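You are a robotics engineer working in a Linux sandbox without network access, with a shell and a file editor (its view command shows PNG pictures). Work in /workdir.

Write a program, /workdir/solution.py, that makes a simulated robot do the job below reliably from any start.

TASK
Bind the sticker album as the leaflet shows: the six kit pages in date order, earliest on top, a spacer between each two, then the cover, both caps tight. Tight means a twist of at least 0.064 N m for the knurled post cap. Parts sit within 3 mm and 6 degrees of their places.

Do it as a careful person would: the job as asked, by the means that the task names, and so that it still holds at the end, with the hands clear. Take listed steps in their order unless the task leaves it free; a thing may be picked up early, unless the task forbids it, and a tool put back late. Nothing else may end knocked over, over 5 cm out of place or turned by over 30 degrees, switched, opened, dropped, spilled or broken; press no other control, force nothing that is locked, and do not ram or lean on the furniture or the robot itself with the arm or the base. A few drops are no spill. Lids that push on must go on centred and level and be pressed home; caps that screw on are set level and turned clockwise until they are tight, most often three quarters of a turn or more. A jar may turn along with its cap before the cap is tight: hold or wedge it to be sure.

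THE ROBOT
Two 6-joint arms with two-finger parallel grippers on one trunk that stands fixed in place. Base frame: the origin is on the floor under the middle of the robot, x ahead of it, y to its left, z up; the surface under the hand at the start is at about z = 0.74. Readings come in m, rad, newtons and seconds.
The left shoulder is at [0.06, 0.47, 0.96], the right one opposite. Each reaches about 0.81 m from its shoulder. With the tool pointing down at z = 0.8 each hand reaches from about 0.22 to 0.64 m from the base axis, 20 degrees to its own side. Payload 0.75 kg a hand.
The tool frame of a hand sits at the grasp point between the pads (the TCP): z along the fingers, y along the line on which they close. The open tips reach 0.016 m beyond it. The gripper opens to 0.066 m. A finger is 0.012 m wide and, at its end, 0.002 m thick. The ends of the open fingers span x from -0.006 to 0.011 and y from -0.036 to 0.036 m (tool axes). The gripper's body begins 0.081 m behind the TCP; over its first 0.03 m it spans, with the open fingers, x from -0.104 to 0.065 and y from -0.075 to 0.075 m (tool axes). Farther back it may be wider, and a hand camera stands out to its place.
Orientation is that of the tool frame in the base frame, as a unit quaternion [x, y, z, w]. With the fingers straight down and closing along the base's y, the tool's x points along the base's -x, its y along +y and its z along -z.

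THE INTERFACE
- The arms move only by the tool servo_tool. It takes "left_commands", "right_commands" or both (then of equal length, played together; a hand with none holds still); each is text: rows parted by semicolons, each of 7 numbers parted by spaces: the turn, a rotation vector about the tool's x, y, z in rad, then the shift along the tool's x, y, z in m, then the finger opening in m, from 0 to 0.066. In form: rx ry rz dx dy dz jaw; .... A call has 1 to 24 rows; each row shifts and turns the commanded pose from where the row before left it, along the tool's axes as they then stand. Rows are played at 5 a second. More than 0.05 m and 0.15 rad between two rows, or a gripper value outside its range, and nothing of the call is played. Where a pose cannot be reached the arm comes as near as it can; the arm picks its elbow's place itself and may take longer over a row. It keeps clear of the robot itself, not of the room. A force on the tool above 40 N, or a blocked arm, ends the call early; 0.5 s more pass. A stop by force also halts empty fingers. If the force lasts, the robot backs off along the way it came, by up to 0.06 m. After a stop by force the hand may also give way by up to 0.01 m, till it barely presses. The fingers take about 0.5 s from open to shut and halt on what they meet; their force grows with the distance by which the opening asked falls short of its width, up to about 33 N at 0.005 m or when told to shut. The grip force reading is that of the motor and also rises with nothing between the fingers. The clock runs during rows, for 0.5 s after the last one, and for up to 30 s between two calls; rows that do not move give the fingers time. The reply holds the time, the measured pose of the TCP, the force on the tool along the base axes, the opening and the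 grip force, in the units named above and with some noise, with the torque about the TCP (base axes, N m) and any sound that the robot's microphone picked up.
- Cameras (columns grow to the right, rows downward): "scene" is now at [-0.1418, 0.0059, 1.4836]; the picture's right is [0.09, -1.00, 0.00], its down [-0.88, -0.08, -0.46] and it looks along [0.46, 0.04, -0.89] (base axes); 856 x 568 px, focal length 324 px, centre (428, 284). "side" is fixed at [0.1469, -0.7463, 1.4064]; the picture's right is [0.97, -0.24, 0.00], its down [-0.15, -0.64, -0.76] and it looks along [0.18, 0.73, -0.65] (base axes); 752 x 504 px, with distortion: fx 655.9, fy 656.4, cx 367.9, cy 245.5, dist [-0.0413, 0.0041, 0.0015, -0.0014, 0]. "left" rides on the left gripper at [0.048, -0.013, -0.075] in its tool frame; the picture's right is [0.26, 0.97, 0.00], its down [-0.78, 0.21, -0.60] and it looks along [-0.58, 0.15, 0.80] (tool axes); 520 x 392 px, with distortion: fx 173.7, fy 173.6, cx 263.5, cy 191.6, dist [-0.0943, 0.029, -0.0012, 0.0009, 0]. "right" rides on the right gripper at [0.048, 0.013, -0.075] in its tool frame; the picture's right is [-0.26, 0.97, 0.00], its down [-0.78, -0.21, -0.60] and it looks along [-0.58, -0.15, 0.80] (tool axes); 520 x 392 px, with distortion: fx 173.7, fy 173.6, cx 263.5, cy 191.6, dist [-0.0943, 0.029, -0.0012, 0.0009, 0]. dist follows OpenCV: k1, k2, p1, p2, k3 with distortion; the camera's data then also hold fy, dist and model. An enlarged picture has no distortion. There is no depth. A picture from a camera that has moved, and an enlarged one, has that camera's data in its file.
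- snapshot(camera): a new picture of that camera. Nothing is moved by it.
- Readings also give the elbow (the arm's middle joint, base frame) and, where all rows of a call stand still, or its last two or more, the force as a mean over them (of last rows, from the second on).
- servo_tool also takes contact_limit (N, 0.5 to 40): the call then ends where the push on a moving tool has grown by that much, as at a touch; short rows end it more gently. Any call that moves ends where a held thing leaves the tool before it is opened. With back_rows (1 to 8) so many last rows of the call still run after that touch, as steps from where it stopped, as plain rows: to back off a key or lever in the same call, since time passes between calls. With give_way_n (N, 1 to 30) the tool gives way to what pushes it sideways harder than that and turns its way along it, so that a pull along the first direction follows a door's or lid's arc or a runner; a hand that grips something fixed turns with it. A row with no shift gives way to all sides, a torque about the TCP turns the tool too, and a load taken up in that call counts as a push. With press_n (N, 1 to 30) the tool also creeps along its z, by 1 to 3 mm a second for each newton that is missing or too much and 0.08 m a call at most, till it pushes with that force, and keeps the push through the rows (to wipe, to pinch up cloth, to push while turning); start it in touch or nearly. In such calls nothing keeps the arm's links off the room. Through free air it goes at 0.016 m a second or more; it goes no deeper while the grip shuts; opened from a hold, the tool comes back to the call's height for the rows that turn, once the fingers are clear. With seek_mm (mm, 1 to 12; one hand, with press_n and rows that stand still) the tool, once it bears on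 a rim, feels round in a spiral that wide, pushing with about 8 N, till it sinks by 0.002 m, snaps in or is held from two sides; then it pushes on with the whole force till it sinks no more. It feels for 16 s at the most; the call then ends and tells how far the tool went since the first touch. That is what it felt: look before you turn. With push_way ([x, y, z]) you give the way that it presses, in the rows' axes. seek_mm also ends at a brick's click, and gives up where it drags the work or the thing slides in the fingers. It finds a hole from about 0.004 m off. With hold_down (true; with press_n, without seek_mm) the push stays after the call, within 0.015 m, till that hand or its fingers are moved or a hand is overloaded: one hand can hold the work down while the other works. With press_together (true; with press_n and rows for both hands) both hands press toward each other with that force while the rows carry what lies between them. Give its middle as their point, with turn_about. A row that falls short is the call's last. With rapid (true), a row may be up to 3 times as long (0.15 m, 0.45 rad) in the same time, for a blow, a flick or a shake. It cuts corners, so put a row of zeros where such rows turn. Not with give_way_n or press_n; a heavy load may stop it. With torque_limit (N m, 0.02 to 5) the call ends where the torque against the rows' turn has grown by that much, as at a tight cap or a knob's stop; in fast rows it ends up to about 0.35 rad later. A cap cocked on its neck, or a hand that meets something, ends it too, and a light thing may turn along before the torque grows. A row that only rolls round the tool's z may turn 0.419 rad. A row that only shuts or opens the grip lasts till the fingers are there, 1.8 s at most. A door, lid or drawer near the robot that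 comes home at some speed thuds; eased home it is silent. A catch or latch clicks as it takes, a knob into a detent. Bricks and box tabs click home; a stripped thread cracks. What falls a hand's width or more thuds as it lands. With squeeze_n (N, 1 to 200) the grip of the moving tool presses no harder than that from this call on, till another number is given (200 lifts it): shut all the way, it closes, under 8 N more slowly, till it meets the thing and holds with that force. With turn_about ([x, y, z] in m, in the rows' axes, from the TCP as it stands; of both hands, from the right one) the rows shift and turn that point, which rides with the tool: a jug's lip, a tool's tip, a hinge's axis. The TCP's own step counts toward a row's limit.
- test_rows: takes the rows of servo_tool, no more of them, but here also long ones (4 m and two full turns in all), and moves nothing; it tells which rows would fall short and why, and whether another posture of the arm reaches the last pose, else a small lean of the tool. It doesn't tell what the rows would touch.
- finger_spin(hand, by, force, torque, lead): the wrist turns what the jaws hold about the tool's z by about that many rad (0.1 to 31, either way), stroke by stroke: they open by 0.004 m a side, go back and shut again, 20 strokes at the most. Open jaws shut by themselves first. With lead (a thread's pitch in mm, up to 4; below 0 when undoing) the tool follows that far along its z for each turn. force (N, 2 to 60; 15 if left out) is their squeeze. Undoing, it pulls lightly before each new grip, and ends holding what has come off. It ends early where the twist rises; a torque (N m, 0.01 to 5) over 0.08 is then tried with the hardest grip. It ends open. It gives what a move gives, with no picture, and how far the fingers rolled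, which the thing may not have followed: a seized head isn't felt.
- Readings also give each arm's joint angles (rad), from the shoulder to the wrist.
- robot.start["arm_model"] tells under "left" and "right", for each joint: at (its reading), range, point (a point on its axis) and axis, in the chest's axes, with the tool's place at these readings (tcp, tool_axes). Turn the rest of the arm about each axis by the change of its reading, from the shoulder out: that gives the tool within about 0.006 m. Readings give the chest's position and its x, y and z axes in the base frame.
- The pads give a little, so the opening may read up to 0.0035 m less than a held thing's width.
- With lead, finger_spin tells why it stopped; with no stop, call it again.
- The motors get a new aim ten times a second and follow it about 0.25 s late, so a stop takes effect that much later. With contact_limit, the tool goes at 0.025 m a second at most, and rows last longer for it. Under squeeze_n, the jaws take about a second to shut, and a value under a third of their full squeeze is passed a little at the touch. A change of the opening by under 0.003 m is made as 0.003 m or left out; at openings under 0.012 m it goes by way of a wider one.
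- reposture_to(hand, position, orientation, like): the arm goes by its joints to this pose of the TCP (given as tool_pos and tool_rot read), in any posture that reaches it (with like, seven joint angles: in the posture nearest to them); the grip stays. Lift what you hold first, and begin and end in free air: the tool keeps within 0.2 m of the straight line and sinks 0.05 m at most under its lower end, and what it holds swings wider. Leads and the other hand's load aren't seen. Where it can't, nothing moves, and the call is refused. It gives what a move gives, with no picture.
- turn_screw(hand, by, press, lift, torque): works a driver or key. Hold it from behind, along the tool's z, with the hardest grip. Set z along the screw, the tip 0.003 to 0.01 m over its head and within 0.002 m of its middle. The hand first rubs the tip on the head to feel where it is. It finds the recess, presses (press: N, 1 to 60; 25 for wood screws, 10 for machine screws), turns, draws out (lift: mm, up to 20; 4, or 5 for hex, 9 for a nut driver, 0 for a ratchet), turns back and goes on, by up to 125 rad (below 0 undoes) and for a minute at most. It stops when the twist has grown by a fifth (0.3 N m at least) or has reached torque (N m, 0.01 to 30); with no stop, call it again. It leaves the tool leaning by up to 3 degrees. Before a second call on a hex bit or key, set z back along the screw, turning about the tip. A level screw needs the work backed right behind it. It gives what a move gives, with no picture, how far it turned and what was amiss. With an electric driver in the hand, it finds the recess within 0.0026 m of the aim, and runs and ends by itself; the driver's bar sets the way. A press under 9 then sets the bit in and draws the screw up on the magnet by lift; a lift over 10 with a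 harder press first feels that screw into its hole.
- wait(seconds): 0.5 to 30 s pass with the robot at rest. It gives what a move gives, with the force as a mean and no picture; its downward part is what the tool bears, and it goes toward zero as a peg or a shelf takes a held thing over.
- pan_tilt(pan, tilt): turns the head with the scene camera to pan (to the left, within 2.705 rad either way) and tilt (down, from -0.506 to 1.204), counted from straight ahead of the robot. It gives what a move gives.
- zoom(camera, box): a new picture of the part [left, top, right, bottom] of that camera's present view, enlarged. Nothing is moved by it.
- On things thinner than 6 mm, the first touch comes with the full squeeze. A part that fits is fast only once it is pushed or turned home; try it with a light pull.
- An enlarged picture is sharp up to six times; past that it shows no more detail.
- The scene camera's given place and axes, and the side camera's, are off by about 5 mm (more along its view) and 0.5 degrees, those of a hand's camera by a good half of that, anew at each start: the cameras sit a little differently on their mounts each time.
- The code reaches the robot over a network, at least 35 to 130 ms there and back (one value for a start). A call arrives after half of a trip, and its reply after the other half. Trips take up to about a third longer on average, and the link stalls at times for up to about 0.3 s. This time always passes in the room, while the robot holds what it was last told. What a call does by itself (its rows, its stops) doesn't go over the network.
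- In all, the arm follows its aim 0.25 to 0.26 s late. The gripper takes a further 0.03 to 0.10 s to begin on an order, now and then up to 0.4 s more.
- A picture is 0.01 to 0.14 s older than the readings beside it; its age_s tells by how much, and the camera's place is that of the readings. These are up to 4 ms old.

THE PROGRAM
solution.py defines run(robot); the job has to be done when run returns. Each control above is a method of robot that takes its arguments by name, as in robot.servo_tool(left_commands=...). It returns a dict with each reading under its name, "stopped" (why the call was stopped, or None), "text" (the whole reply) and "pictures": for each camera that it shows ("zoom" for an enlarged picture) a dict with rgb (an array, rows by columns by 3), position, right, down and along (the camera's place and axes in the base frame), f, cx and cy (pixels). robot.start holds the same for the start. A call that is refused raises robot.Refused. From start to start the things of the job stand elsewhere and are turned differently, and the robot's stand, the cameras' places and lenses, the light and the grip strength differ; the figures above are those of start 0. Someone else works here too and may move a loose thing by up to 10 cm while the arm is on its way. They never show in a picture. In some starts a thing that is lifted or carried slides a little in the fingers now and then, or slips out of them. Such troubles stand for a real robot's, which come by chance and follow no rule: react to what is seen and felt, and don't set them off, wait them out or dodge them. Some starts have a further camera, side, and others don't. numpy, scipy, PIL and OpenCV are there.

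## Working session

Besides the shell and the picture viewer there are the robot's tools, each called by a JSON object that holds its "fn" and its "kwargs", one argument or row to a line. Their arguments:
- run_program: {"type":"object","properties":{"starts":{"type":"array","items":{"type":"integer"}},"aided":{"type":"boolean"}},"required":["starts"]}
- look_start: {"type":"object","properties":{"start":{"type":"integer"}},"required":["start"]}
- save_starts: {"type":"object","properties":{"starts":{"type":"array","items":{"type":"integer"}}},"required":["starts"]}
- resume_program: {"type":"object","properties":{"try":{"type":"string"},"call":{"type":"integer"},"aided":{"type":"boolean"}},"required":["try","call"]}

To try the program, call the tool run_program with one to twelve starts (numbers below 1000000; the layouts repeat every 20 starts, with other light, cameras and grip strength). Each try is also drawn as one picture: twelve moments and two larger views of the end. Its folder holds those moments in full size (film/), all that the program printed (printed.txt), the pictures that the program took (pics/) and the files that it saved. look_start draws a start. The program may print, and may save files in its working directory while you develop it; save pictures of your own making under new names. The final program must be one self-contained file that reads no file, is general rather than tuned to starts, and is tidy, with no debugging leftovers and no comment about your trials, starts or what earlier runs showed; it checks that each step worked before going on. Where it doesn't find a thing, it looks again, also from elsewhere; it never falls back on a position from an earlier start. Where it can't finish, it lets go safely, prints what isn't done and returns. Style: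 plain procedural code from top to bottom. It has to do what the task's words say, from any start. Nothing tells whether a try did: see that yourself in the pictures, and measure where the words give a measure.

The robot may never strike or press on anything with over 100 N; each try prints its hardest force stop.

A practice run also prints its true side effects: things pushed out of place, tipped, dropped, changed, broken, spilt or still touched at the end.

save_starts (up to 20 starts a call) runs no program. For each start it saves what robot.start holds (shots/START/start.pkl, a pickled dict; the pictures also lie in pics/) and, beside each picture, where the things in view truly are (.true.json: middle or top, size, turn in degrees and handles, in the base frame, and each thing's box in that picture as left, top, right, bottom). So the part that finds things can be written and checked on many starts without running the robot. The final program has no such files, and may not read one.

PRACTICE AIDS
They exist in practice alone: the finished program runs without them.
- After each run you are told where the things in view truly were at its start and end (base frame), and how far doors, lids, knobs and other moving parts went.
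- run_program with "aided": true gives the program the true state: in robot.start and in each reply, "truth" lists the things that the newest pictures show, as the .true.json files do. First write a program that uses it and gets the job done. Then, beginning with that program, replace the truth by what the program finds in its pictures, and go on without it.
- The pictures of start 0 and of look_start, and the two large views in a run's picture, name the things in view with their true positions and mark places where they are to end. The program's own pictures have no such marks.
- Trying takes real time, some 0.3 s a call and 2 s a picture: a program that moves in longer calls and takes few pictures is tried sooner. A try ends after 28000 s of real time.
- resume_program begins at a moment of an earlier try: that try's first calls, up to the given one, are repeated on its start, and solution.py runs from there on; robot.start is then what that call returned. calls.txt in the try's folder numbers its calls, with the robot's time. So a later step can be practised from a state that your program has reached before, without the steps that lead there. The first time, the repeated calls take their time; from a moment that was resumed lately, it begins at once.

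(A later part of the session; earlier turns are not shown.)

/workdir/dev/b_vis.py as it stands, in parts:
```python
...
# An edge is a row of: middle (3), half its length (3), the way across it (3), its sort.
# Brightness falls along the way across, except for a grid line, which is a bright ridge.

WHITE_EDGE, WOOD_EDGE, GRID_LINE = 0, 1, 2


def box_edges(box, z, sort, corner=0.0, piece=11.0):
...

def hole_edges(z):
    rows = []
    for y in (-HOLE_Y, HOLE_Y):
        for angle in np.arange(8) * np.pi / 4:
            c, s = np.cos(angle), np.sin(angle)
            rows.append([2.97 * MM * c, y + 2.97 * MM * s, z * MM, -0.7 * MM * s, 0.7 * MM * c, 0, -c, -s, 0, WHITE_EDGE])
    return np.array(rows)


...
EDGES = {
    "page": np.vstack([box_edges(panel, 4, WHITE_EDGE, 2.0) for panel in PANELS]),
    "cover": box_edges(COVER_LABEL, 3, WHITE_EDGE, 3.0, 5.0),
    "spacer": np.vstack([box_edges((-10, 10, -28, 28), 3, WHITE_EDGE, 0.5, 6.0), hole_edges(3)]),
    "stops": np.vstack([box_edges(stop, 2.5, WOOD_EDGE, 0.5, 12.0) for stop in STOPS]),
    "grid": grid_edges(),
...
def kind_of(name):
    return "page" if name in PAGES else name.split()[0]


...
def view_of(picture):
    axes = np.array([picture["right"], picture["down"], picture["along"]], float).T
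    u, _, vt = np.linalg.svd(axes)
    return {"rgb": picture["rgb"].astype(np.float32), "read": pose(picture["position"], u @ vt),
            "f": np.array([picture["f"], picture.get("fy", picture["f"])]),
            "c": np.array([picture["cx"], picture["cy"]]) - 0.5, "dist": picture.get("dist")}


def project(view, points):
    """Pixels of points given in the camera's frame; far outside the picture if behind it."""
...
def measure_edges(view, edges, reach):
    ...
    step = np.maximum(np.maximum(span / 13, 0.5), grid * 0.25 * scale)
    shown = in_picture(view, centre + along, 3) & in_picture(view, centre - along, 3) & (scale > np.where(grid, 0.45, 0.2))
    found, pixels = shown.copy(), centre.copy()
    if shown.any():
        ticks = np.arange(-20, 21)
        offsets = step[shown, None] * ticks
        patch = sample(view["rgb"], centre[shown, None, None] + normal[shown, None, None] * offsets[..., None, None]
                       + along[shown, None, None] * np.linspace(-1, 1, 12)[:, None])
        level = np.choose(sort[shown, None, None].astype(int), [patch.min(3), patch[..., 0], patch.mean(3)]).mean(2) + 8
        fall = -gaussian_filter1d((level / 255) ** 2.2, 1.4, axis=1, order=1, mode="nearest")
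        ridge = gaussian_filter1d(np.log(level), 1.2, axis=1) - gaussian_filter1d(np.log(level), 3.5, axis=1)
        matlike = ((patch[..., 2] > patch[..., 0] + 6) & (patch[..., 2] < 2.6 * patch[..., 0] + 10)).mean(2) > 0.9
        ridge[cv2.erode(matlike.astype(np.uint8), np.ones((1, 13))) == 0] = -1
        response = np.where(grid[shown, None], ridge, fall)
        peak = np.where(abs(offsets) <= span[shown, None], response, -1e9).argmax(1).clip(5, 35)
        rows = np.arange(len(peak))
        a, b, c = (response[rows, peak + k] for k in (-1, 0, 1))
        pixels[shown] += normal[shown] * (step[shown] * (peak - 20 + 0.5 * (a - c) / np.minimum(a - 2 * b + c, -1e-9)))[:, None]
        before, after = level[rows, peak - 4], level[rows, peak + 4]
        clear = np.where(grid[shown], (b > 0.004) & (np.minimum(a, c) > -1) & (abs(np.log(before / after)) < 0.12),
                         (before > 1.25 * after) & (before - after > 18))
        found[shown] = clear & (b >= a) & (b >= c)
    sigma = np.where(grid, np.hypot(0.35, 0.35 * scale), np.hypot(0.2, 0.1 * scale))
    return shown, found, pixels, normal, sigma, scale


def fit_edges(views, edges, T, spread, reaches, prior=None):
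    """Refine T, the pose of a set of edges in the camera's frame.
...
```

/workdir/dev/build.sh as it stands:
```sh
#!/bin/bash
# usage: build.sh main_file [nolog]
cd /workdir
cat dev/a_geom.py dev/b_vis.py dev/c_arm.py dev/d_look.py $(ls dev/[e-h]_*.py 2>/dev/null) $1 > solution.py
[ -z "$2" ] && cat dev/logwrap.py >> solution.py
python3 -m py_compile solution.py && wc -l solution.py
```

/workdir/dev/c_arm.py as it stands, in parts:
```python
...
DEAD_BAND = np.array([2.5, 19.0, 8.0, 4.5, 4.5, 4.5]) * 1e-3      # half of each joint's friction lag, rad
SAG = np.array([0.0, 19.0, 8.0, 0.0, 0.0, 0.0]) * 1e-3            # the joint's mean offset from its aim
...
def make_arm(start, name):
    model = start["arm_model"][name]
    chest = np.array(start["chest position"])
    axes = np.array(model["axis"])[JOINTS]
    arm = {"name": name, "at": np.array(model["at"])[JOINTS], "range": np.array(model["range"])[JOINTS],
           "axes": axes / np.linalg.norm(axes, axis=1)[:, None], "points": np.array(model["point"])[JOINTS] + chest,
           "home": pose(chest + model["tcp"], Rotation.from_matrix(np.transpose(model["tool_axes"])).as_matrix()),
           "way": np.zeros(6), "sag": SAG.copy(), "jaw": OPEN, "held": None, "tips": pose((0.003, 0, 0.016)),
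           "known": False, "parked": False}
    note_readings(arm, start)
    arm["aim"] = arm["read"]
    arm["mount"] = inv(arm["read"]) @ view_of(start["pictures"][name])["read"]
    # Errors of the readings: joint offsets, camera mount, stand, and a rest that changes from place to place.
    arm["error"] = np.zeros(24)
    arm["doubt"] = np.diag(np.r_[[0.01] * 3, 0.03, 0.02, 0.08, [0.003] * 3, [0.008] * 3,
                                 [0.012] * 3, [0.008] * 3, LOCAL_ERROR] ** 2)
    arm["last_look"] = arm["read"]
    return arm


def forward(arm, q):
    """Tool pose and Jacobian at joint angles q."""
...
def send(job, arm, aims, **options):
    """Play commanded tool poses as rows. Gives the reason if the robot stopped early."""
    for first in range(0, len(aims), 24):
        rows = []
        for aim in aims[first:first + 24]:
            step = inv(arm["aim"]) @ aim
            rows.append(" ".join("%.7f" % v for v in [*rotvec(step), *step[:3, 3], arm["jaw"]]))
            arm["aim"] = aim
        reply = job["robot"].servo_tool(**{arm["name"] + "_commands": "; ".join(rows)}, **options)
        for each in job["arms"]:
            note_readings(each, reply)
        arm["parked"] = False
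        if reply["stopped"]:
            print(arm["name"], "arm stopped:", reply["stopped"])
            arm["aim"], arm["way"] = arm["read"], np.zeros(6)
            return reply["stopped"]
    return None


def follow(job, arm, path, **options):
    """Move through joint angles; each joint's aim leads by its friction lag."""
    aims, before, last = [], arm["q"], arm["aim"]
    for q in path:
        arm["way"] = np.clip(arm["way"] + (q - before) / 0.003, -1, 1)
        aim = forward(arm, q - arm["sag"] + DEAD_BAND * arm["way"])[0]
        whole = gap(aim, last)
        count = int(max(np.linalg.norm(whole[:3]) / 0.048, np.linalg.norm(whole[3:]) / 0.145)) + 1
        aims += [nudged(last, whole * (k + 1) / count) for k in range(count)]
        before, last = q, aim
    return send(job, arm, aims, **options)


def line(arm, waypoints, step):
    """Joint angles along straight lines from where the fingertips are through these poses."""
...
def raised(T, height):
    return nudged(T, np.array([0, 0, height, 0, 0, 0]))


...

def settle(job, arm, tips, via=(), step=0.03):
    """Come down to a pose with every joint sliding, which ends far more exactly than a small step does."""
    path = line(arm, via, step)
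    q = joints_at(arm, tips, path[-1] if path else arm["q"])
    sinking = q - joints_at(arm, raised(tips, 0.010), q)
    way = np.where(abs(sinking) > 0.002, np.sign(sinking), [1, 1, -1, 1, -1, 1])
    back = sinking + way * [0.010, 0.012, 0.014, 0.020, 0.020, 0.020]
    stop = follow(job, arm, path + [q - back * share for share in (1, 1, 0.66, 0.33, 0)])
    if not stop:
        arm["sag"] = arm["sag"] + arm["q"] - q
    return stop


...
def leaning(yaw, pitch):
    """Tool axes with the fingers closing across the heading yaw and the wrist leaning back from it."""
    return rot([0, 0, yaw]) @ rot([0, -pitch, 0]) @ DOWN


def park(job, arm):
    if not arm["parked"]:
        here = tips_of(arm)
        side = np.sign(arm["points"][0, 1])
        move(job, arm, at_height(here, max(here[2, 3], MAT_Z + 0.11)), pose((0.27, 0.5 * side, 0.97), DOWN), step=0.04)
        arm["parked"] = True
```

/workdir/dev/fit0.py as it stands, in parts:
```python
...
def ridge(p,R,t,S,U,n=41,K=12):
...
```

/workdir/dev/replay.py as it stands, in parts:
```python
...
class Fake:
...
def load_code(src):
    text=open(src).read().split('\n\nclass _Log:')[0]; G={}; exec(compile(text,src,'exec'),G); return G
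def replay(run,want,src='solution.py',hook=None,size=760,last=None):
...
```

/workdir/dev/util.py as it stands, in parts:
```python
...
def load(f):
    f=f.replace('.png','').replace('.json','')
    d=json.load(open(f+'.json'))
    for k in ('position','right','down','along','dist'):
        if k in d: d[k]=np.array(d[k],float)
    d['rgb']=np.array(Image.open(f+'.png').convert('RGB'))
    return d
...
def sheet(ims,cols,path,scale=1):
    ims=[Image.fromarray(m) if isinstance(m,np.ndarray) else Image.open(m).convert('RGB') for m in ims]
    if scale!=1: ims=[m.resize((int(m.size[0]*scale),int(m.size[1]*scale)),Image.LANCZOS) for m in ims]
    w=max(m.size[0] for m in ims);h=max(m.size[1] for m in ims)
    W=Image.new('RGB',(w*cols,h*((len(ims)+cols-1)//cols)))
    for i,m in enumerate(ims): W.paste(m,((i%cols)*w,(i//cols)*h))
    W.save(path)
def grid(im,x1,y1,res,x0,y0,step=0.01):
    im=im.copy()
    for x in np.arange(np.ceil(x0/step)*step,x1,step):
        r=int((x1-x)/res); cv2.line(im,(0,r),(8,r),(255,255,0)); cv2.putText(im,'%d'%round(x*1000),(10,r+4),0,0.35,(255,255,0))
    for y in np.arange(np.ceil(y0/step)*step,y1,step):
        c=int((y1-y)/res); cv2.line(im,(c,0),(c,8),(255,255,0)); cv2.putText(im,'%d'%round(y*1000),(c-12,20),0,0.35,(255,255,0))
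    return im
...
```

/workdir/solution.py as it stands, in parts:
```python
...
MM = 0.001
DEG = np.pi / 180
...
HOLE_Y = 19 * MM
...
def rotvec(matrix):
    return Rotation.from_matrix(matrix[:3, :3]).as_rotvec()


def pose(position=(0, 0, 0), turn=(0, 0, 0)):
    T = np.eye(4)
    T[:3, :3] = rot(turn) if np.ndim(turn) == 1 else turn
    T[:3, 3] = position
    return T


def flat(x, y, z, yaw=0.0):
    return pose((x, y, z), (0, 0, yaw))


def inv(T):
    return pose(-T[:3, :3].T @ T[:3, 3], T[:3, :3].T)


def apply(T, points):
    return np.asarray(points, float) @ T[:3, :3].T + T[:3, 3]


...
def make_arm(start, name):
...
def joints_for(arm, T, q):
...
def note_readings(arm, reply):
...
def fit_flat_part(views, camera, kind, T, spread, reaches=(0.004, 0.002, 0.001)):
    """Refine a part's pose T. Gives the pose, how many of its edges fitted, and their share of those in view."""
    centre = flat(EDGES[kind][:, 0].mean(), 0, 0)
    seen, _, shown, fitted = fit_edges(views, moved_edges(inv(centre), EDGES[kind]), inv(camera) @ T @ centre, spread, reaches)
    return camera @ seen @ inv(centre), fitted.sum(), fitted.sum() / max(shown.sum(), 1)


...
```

```bash
cd /workdir && sed -i 's|(level / 255) \*\* 2.2|(level / 255) ** 1.8|' dev/b_vis.py && cat > dev/an9.py <<'EOF'
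import sys,pickle; sys.path.insert(0,'dev')
import replay,util; globals().update(replay.load_code('solution.py'))
np.set_printoptions(linewidth=200,suppress=True,precision=0)
F=replay.Fake(sys.argv[1]); name=sys.argv[2]; lo,hi=(int(sys.argv[3]),int(sys.argv[4])) if len(sys.argv)>3 else (0,9999)
arm=make_arm(F.start,name); aim=arm['aim']; qc=arm['q']
def f(v): return ' '.join('%4d'%round(x) for x in v)
for n,call,kw,r in F.L:
    if call=='servo_tool' and name+'_commands' in kw:
        rows=[[float(x) for x in row.split()] for row in kw[name+'_commands'].split(';')]
        Q=[qc]
        for row in rows: aim=aim@pose(row[3:6],row[:3]); Q.append(joints_for(arm,aim,Q[-1]))
        q0=arm['q']; note_readings(arm,r); qc=Q[-1]
        if lo<=n<=hi: print('%3d %2d rows | last row'%(n,len(rows)),f((Q[-1]-Q[-2])*1e3),'| dq',f((arm['q']-q0)*1e3),'| q-cmd',f((arm['q']-qc)*1e3),'| F',f(arm['force']), 'z %.0f'%(arm['read'][2,3]*1e3), r['stopped'][:30] if r['stopped'] else '')
        if r['stopped']: aim=arm['read']; qc=arm['q']
EOF
python3 dev/an9.py 009_start1 right
```

```text
  4  9 rows | last row -172  -34   30    1    3 -172 | dq -858 -654  694   13  -83 -864 | q-cmd    2    9   -6   15   -2   -5 | F    3   -1    1 z 994 
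  5  2 rows | last row    0    0    0    0    0    0 | dq   -1   -1    3    0    0    1 | q-cmd    1    8   -4   15   -2   -4 | F    2    0    1 z 994 
 11 12 rows | last row    0   31   12   -5  -43    6 | dq  601  828 -362 -111 -589  687 | q-cmd   -4  -17   -5   11    9   -8 | F    0    0    1 z 839 
 13  4 rows | last row   -3   32  -11    6  -23  -18 | dq  -13  111   -7   35  -91  -74 | q-cmd    3  -13    3    4   16    1 | F   -2   -2    0 z 796 
 15  5 rows | last row    0   12    0   -3  -10    2 | dq   -5   43    4   -2  -54   -1 | q-cmd    0  -13   -4   17    4  -17 | F    2    1    1 z 778 
 17  2 rows | last row    0    0    0    0    0    0 | dq    1    1    2  -11   -4   17 | q-cmd    0  -12   -3    6    0    0 | F    1    0    4 z 777 
 18  5 rows | last row    0  -21   -6    3   27   -4 | dq   -3 -129  -26   28  134  -28 | q-cmd    0   22   11    5   -3    0 | F   -1    0   -3 z 835 
 22  6 rows | last row   44   62 -114   -1   60   36 | dq  319  275 -504  -40  264  312 | q-cmd   -4  -15   23    3  -16   -5 | F   -4   -4    0 z 838 
 26  5 rows | last row    3    9    7    6  -14    8 | dq    2   43   -6    1  -31    8 | q-cmd   -1  -11   -2   -5    4    1 | F   -1   -1    0 z 818 
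 27  5 rows | last row    3    9    7    6  -14    8 | dq   -1   16   -9    2    6  -12 | q-cmd   -1   -7  -13   -3    9   -6 | F    1    1    0 z 812 
 28  5 rows | last row    3    9    7    6  -14    8 | dq    0   -3    6   -3   -4   12 | q-cmd   -1   -5  -17   -3   11   -1 | F    1    1    0 z 812 
 29  5 rows | last row    3    9    7    6  -14    8 | dq   -1   -1    5    0    1   -8 | q-cmd   -3   -5  -17   -4   14   -4 | F    0   -1    1 z 811 
 34  2 rows | last row   -1    5    3   -3   -9    3 | dq    0   12    5    1  -15    3 | q-cmd   -2   -3  -22    4   20   -8 | F    2    1    1 z 804 
 36  3 rows | last row    0    4    3   -2   -8    2 | dq    0   10   18   -9  -31    5 | q-cmd   -2   -8   -8    1    7   -6 | F   -2   -3    2 z 795 stopped in row 3 (right hand):
 38  3 rows | last row    0    7   -2    2   -5    2 | dq   -1   10   -1    6  -28    7 | q-cmd   -1  -16    4    2    0   -2 | F   -2   -1    1 z 790 
 40  4 rows | last row    0    8   -1   -2   -2    1 | dq    0   21    0   -7  -19    4 | q-cmd   -1  -16    2    5    3   -2 | F   -1   -2    2 z 780 
 45  2 rows | last row    0    0    0    0    0    0 | dq    0    2   -1   -2   -3    1 | q-cmd   -1  -14    1    3    0   -1 | F   -2   -2    1 z 779 
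 46  4 rows | last row    0  -20   -9    3   29   -4 | dq    1  -97   -9    9   98  -12 | q-cmd    0   23   13   -5   -7   11 | F    0   -1   -2 z 830 
 48 12 rows | last row    0  135   37  -21 -143   24 | dq -348 -735 1153   72 -378 -379 | q-cmd   -6  -25  -12   23   15  -26 | F    0    1    2 z 834 
 50  4 rows | last row    2   48    2  -17  -45   21 | dq    7  167   34  -25 -193   34 | q-cmd   -6  -24   -8   35   14  -39 | F    2   -1    2 z 790 
 52  4 rows | last row    0   21   -9  -13  -16   11 | dq    9   73    2  -28  -81   29 | q-cmd    5  -19    5   24    4  -15 | F   -2   -1    1 z 773 
 54  2 rows | last row    0    0    0    0    0    0 | dq    0    2   -3    3   -2   -5 | q-cmd    5  -17    3   27    2  -19 | F   -3   -2    0 z 773 
 55  5 rows | last row    0  -37   -8    5   45   -6 | dq    2 -221  -15   59  208  -62 | q-cmd   -2    9   11   14  -10  -12 | F   -1    0   -3 z 827 
 59 12 rows | last row   10   97 -184   -2   82   -3 | dq  269  845 -1411 -122  505  314 | q-cmd   -4  -22   23   11  -10   -5 | F   -4   -4   -1 z 831 
 63  5 rows | last row    3    9    7   -8  -14    9 | dq   20   40   -5  -55  -25   71 | q-cmd   -4  -13   -5    6    1   -4 | F    1    0    1 z 811 
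 68  2 rows | last row   -4    1    9    8  -11  -13 | dq    0    7   14   15  -18  -28 | q-cmd    2   -8  -13   -3    8    3 | F    0    1    7 z 803 
 70  2 rows | last row   -3    4    5   -2  -12    7 | dq   -1    0    2   -1  -11    7 | q-cmd    3  -21  -14    1   14   -4 | F   -1    0    7 z 803 
 72  5 rows | last row    0    5    2   -2   -6    1 | dq   -3   10    9   -3  -29    2 | q-cmd    0  -28   -9    7    4   -7 | F   -2    0    9 z 796 
 74  5 rows | last row    0    7    1   -1   -4    2 | dq    0   31    7   -6  -25    4 | q-cmd    0  -15   -4    4   -1   -8 | F    1    1    2 z 777 
 79  2 rows | last row    0    0    0    0    0    0 | dq    1    1    0   -1    2    7 | q-cmd    0  -14   -3    3    1   -1 | F    0    1    2 z 776 
 80  4 rows | last row    0  -19   -9    4   27   -7 | dq   -1  -74  -28   19  107  -28 | q-cmd   -1   32    4    1   -3    4 | F    0   -1   -2 z 823 
```

```bash
cd /workdir && python3 - <<'EOF'
import re
s=open('dev/b_vis.py').read()
s=s.replace('''# Brightness falls along the way across, except for a grid line, which is a bright ridge.

WHITE_EDGE, WOOD_EDGE, GRID_LINE = 0, 1, 2
''','''# Brightness falls along the way across a white or wooden edge; a grid line is a bright ridge.

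WHITE_EDGE, WOOD_EDGE, GRID_LINE, ANY_EDGE = range(4)
''')
s=s.replace('''def hole_edges(z):
    rows = []
    for y in (-HOLE_Y, HOLE_Y):
        for angle in np.arange(8) * np.pi / 4:
            c, s = np.cos(angle), np.sin(angle)
            rows.append([2.97 * MM * c, y + 2.97 * MM * s, z * MM, -0.7 * MM * s, 0.7 * MM * c, 0, -c, -s, 0, WHITE_EDGE])
    return np.array(rows)
''','''def hole_edges(z, sort, angles=range(0, 360, 45)):
    rows = []
    for y in (-HOLE_Y, HOLE_Y):
        for angle in np.array(angles) * DEG:
            c, s = np.cos(angle), np.sin(angle)
            rows.append([2.97 * MM * c, y + 2.97 * MM * s, z * MM, -0.7 * MM * s, 0.7 * MM * c, 0, -c, -s, 0, sort])
    return np.array(rows)


def shaded_spacer_edges():
    """A spacer in the hand's shadow, seen from its -x side: top, near lower edge, and the holes' far lower rims."""
    lower = box_edges((-10, 10, -28, 28), 0, ANY_EDGE, 0.5, 8.0)
    return np.vstack([box_edges((-10, 10, -28, 28), 3, ANY_EDGE, 0.5, 8.0), lower[lower[:, 6] < 0],
                      hole_edges(3, ANY_EDGE, range(0, 360, 30)), hole_edges(0, ANY_EDGE, (-25, 0, 25))])
''')
s=s.replace('''hole_edges(3)]),''','''hole_edges(3, WHITE_EDGE)]),
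    "shaded spacer": shaded_spacer_edges(),''')
s=s.replace('''level = np.choose(sort[shown, None, None].astype(int), [patch.min(3), patch[..., 0], patch.mean(3)]).mean(2) + 8''',
'''level = np.choose(sort[shown, None, None].astype(int), [patch.min(3), patch[..., 0], patch.mean(3), 0]).mean(2) + 8
        change = np.linalg.norm(gaussian_filter1d(patch.mean(2), 1.4, axis=1, order=1, mode="nearest"), axis=2)''')
s=s.replace('''response = np.where(grid[shown, None], ridge, fall)''','''response = np.choose(sort[shown, None].astype(int), [fall, fall, ridge, change])''')
s=s.replace('''        clear = np.where(grid[shown], (b > 0.004) & (np.minimum(a, c) > -1) & (abs(np.log(before / after)) < 0.12),
                         (before > 1.25 * after) & (before - after > 18))
''','''        falls = (before > 1.25 * after) & (before - after > 18)
        stands_out = (b > 0.004) & (np.minimum(a, c) > -1) & (abs(np.log(before / after)) < 0.12)
        clear = np.choose(sort[shown].astype(int), [falls, falls, stands_out, b > 2.0])
''')
open('dev/b_vis.py','w').write(s)

s=open('dev/c_arm.py').read()
s=s.replace('''"way": np.zeros(6), "sag": SAG.copy(),''','''"way": np.zeros(6), "lag": np.array([SAG + DEAD_BAND, SAG - DEAD_BAND]), "synced": False,''')
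s=s.replace('''            arm["aim"], arm["way"] = arm["read"], np.zeros(6)
''','''            arm["aim"], arm["way"], arm["synced"] = arm["read"], np.zeros(6), False
''')
s=s.replace('''        aim = forward(arm, q - arm["sag"] + DEAD_BAND * arm["way"])[0]
''','''        aim = forward(arm, q - (arm["lag"] * (1 + np.outer([-1, 1], arm["way"])) / 2).sum(0))[0]
''')
s=s.replace('''def settle(job, arm, tips, via=(), step=0.03):''','''def settle(job, arm, tips, via=(), step=0.03, trust=0.8):''')
s=s.replace('''        arm["sag"] = arm["sag"] + arm["q"] - q
''','''        arm["lag"] = arm["lag"] + trust * (arm["q"] - q)
''')
s=s.replace('''        arm["parked"] = True
''','''        if not arm["synced"]:
            reply = job["robot"].reposture_to(hand=arm["name"], position=arm["read"][:3, 3].tolist(),
                                              orientation=Rotation.from_matrix(arm["read"][:3, :3]).as_quat().tolist(),
                                              like=np.insert(arm["q"], 2, 0).tolist())
            arm["aim"], arm["way"], arm["synced"] = arm["read"], np.zeros(6), True
            arm["lag"] = np.array([SAG + DEAD_BAND, SAG - DEAD_BAND])
            note_readings(arm, reply)
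        arm["parked"] = True
''')
open('dev/c_arm.py','w').write(s)

s=open('dev/e_hand.py').read()
s+='''

def fit_near(views, camera, name, T, spread):
    """Pose of a part that lies or is held about at T, seen from close by, and the share of its edges that fit."""
    if kind_of(name) != "spacer":
        U, count, share = fit_flat_part(views, camera, kind_of(name), T, spread, (0.004, 0.002, 0.001, 0.0007))
        return U, share if count >= 10 else 0.0
    fits = [fit_edges(views[-1:], EDGES["shaded spacer"], inv(camera) @ T @ flat(x * MM, y * MM, 0), spread, (0.0012, 0.0008, 0.0005),
                      inv(camera) @ T) for x in np.arange(-4.5, 5, 1.5) for y in ((0, -2, 2) if spread[1] > MM else (0,))]
    U, _, shown, fitted = max(fits, key=lambda fit: fit[3].sum())
    return camera @ U, fitted.sum() / max(shown.sum(), 20)
'''
open('dev/e_hand.py','w').write(s)
EOF
dev/build.sh dev/exp5.py; cat > dev/an10.py <<'EOF'
import sys,pickle,time; sys.path.insert(0,'dev')
import replay,util; G=replay.load_code('solution.py'); globals().update(G)
np.set_printoptions(linewidth=200,suppress=True,precision=2)
S=pickle.load(open('tmp/states_009_start1.pkl','rb'))
v,job,name,c=[s for s in S if s[0]['num']==64][0]; arm=job['arms'][1]
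ims=[]
for n in (65,69,74,87):
    z=view_of(util.load('runs/009_start1/pics/%03d_zoom.png'%n))
    g=arm['grip'].copy()
    tips=inv(arm['mount'])@arm['tips']
    H=pose((0,0,0),leaning(0,6*DEG)); g=inv(raised(H,0.0))
    t=time.time()
    U,share=fit_near([z],np.eye(4),'spacer 0',tips@g,[.002,.0003,.0015,2*DEG,4*DEG,.7*DEG])
    d=inv(tips@g)@U; print(n,share,d[:3,3]*1e3,rotvec(d)/DEG,time.time()-t)
    im=cv2.resize(z['rgb'].astype(np.uint8),None,fx=1.5,fy=1.5)
    for e in EDGES['shaded spacer']:
        a,b=((project(z,apply(U,[e[:3]-e[3:6],e[:3]+e[3:6]]))+.5)*1.5*16-8).round().astype(int); cv2.line(im,tuple(a),tuple(b),(0,255,0),1,cv2.LINE_AA,4)
    ims.append(im)
util.sheet(ims,2,'tmp/a.png',0.8)
EOF
python3 dev/an10.py
```

```text
963 solution.py
65 0.9423076923076923 [0.58 0.05 0.46] [-0.35  0.02 -0.16] 0.15674376487731934
69 0.9074074074074074 [ 0.83 -0.04  0.16] [-0.03 -0.68  0.02] 0.15766453742980957
74 0.8627450980392157 [0.62 0.09 0.34] [-0.13  0.21  0.01] 0.13991427421569824
87 0.4 [-0.09  0.22  2.44] [ 1.38  0.14 -0.06] 0.13308310508728027
```

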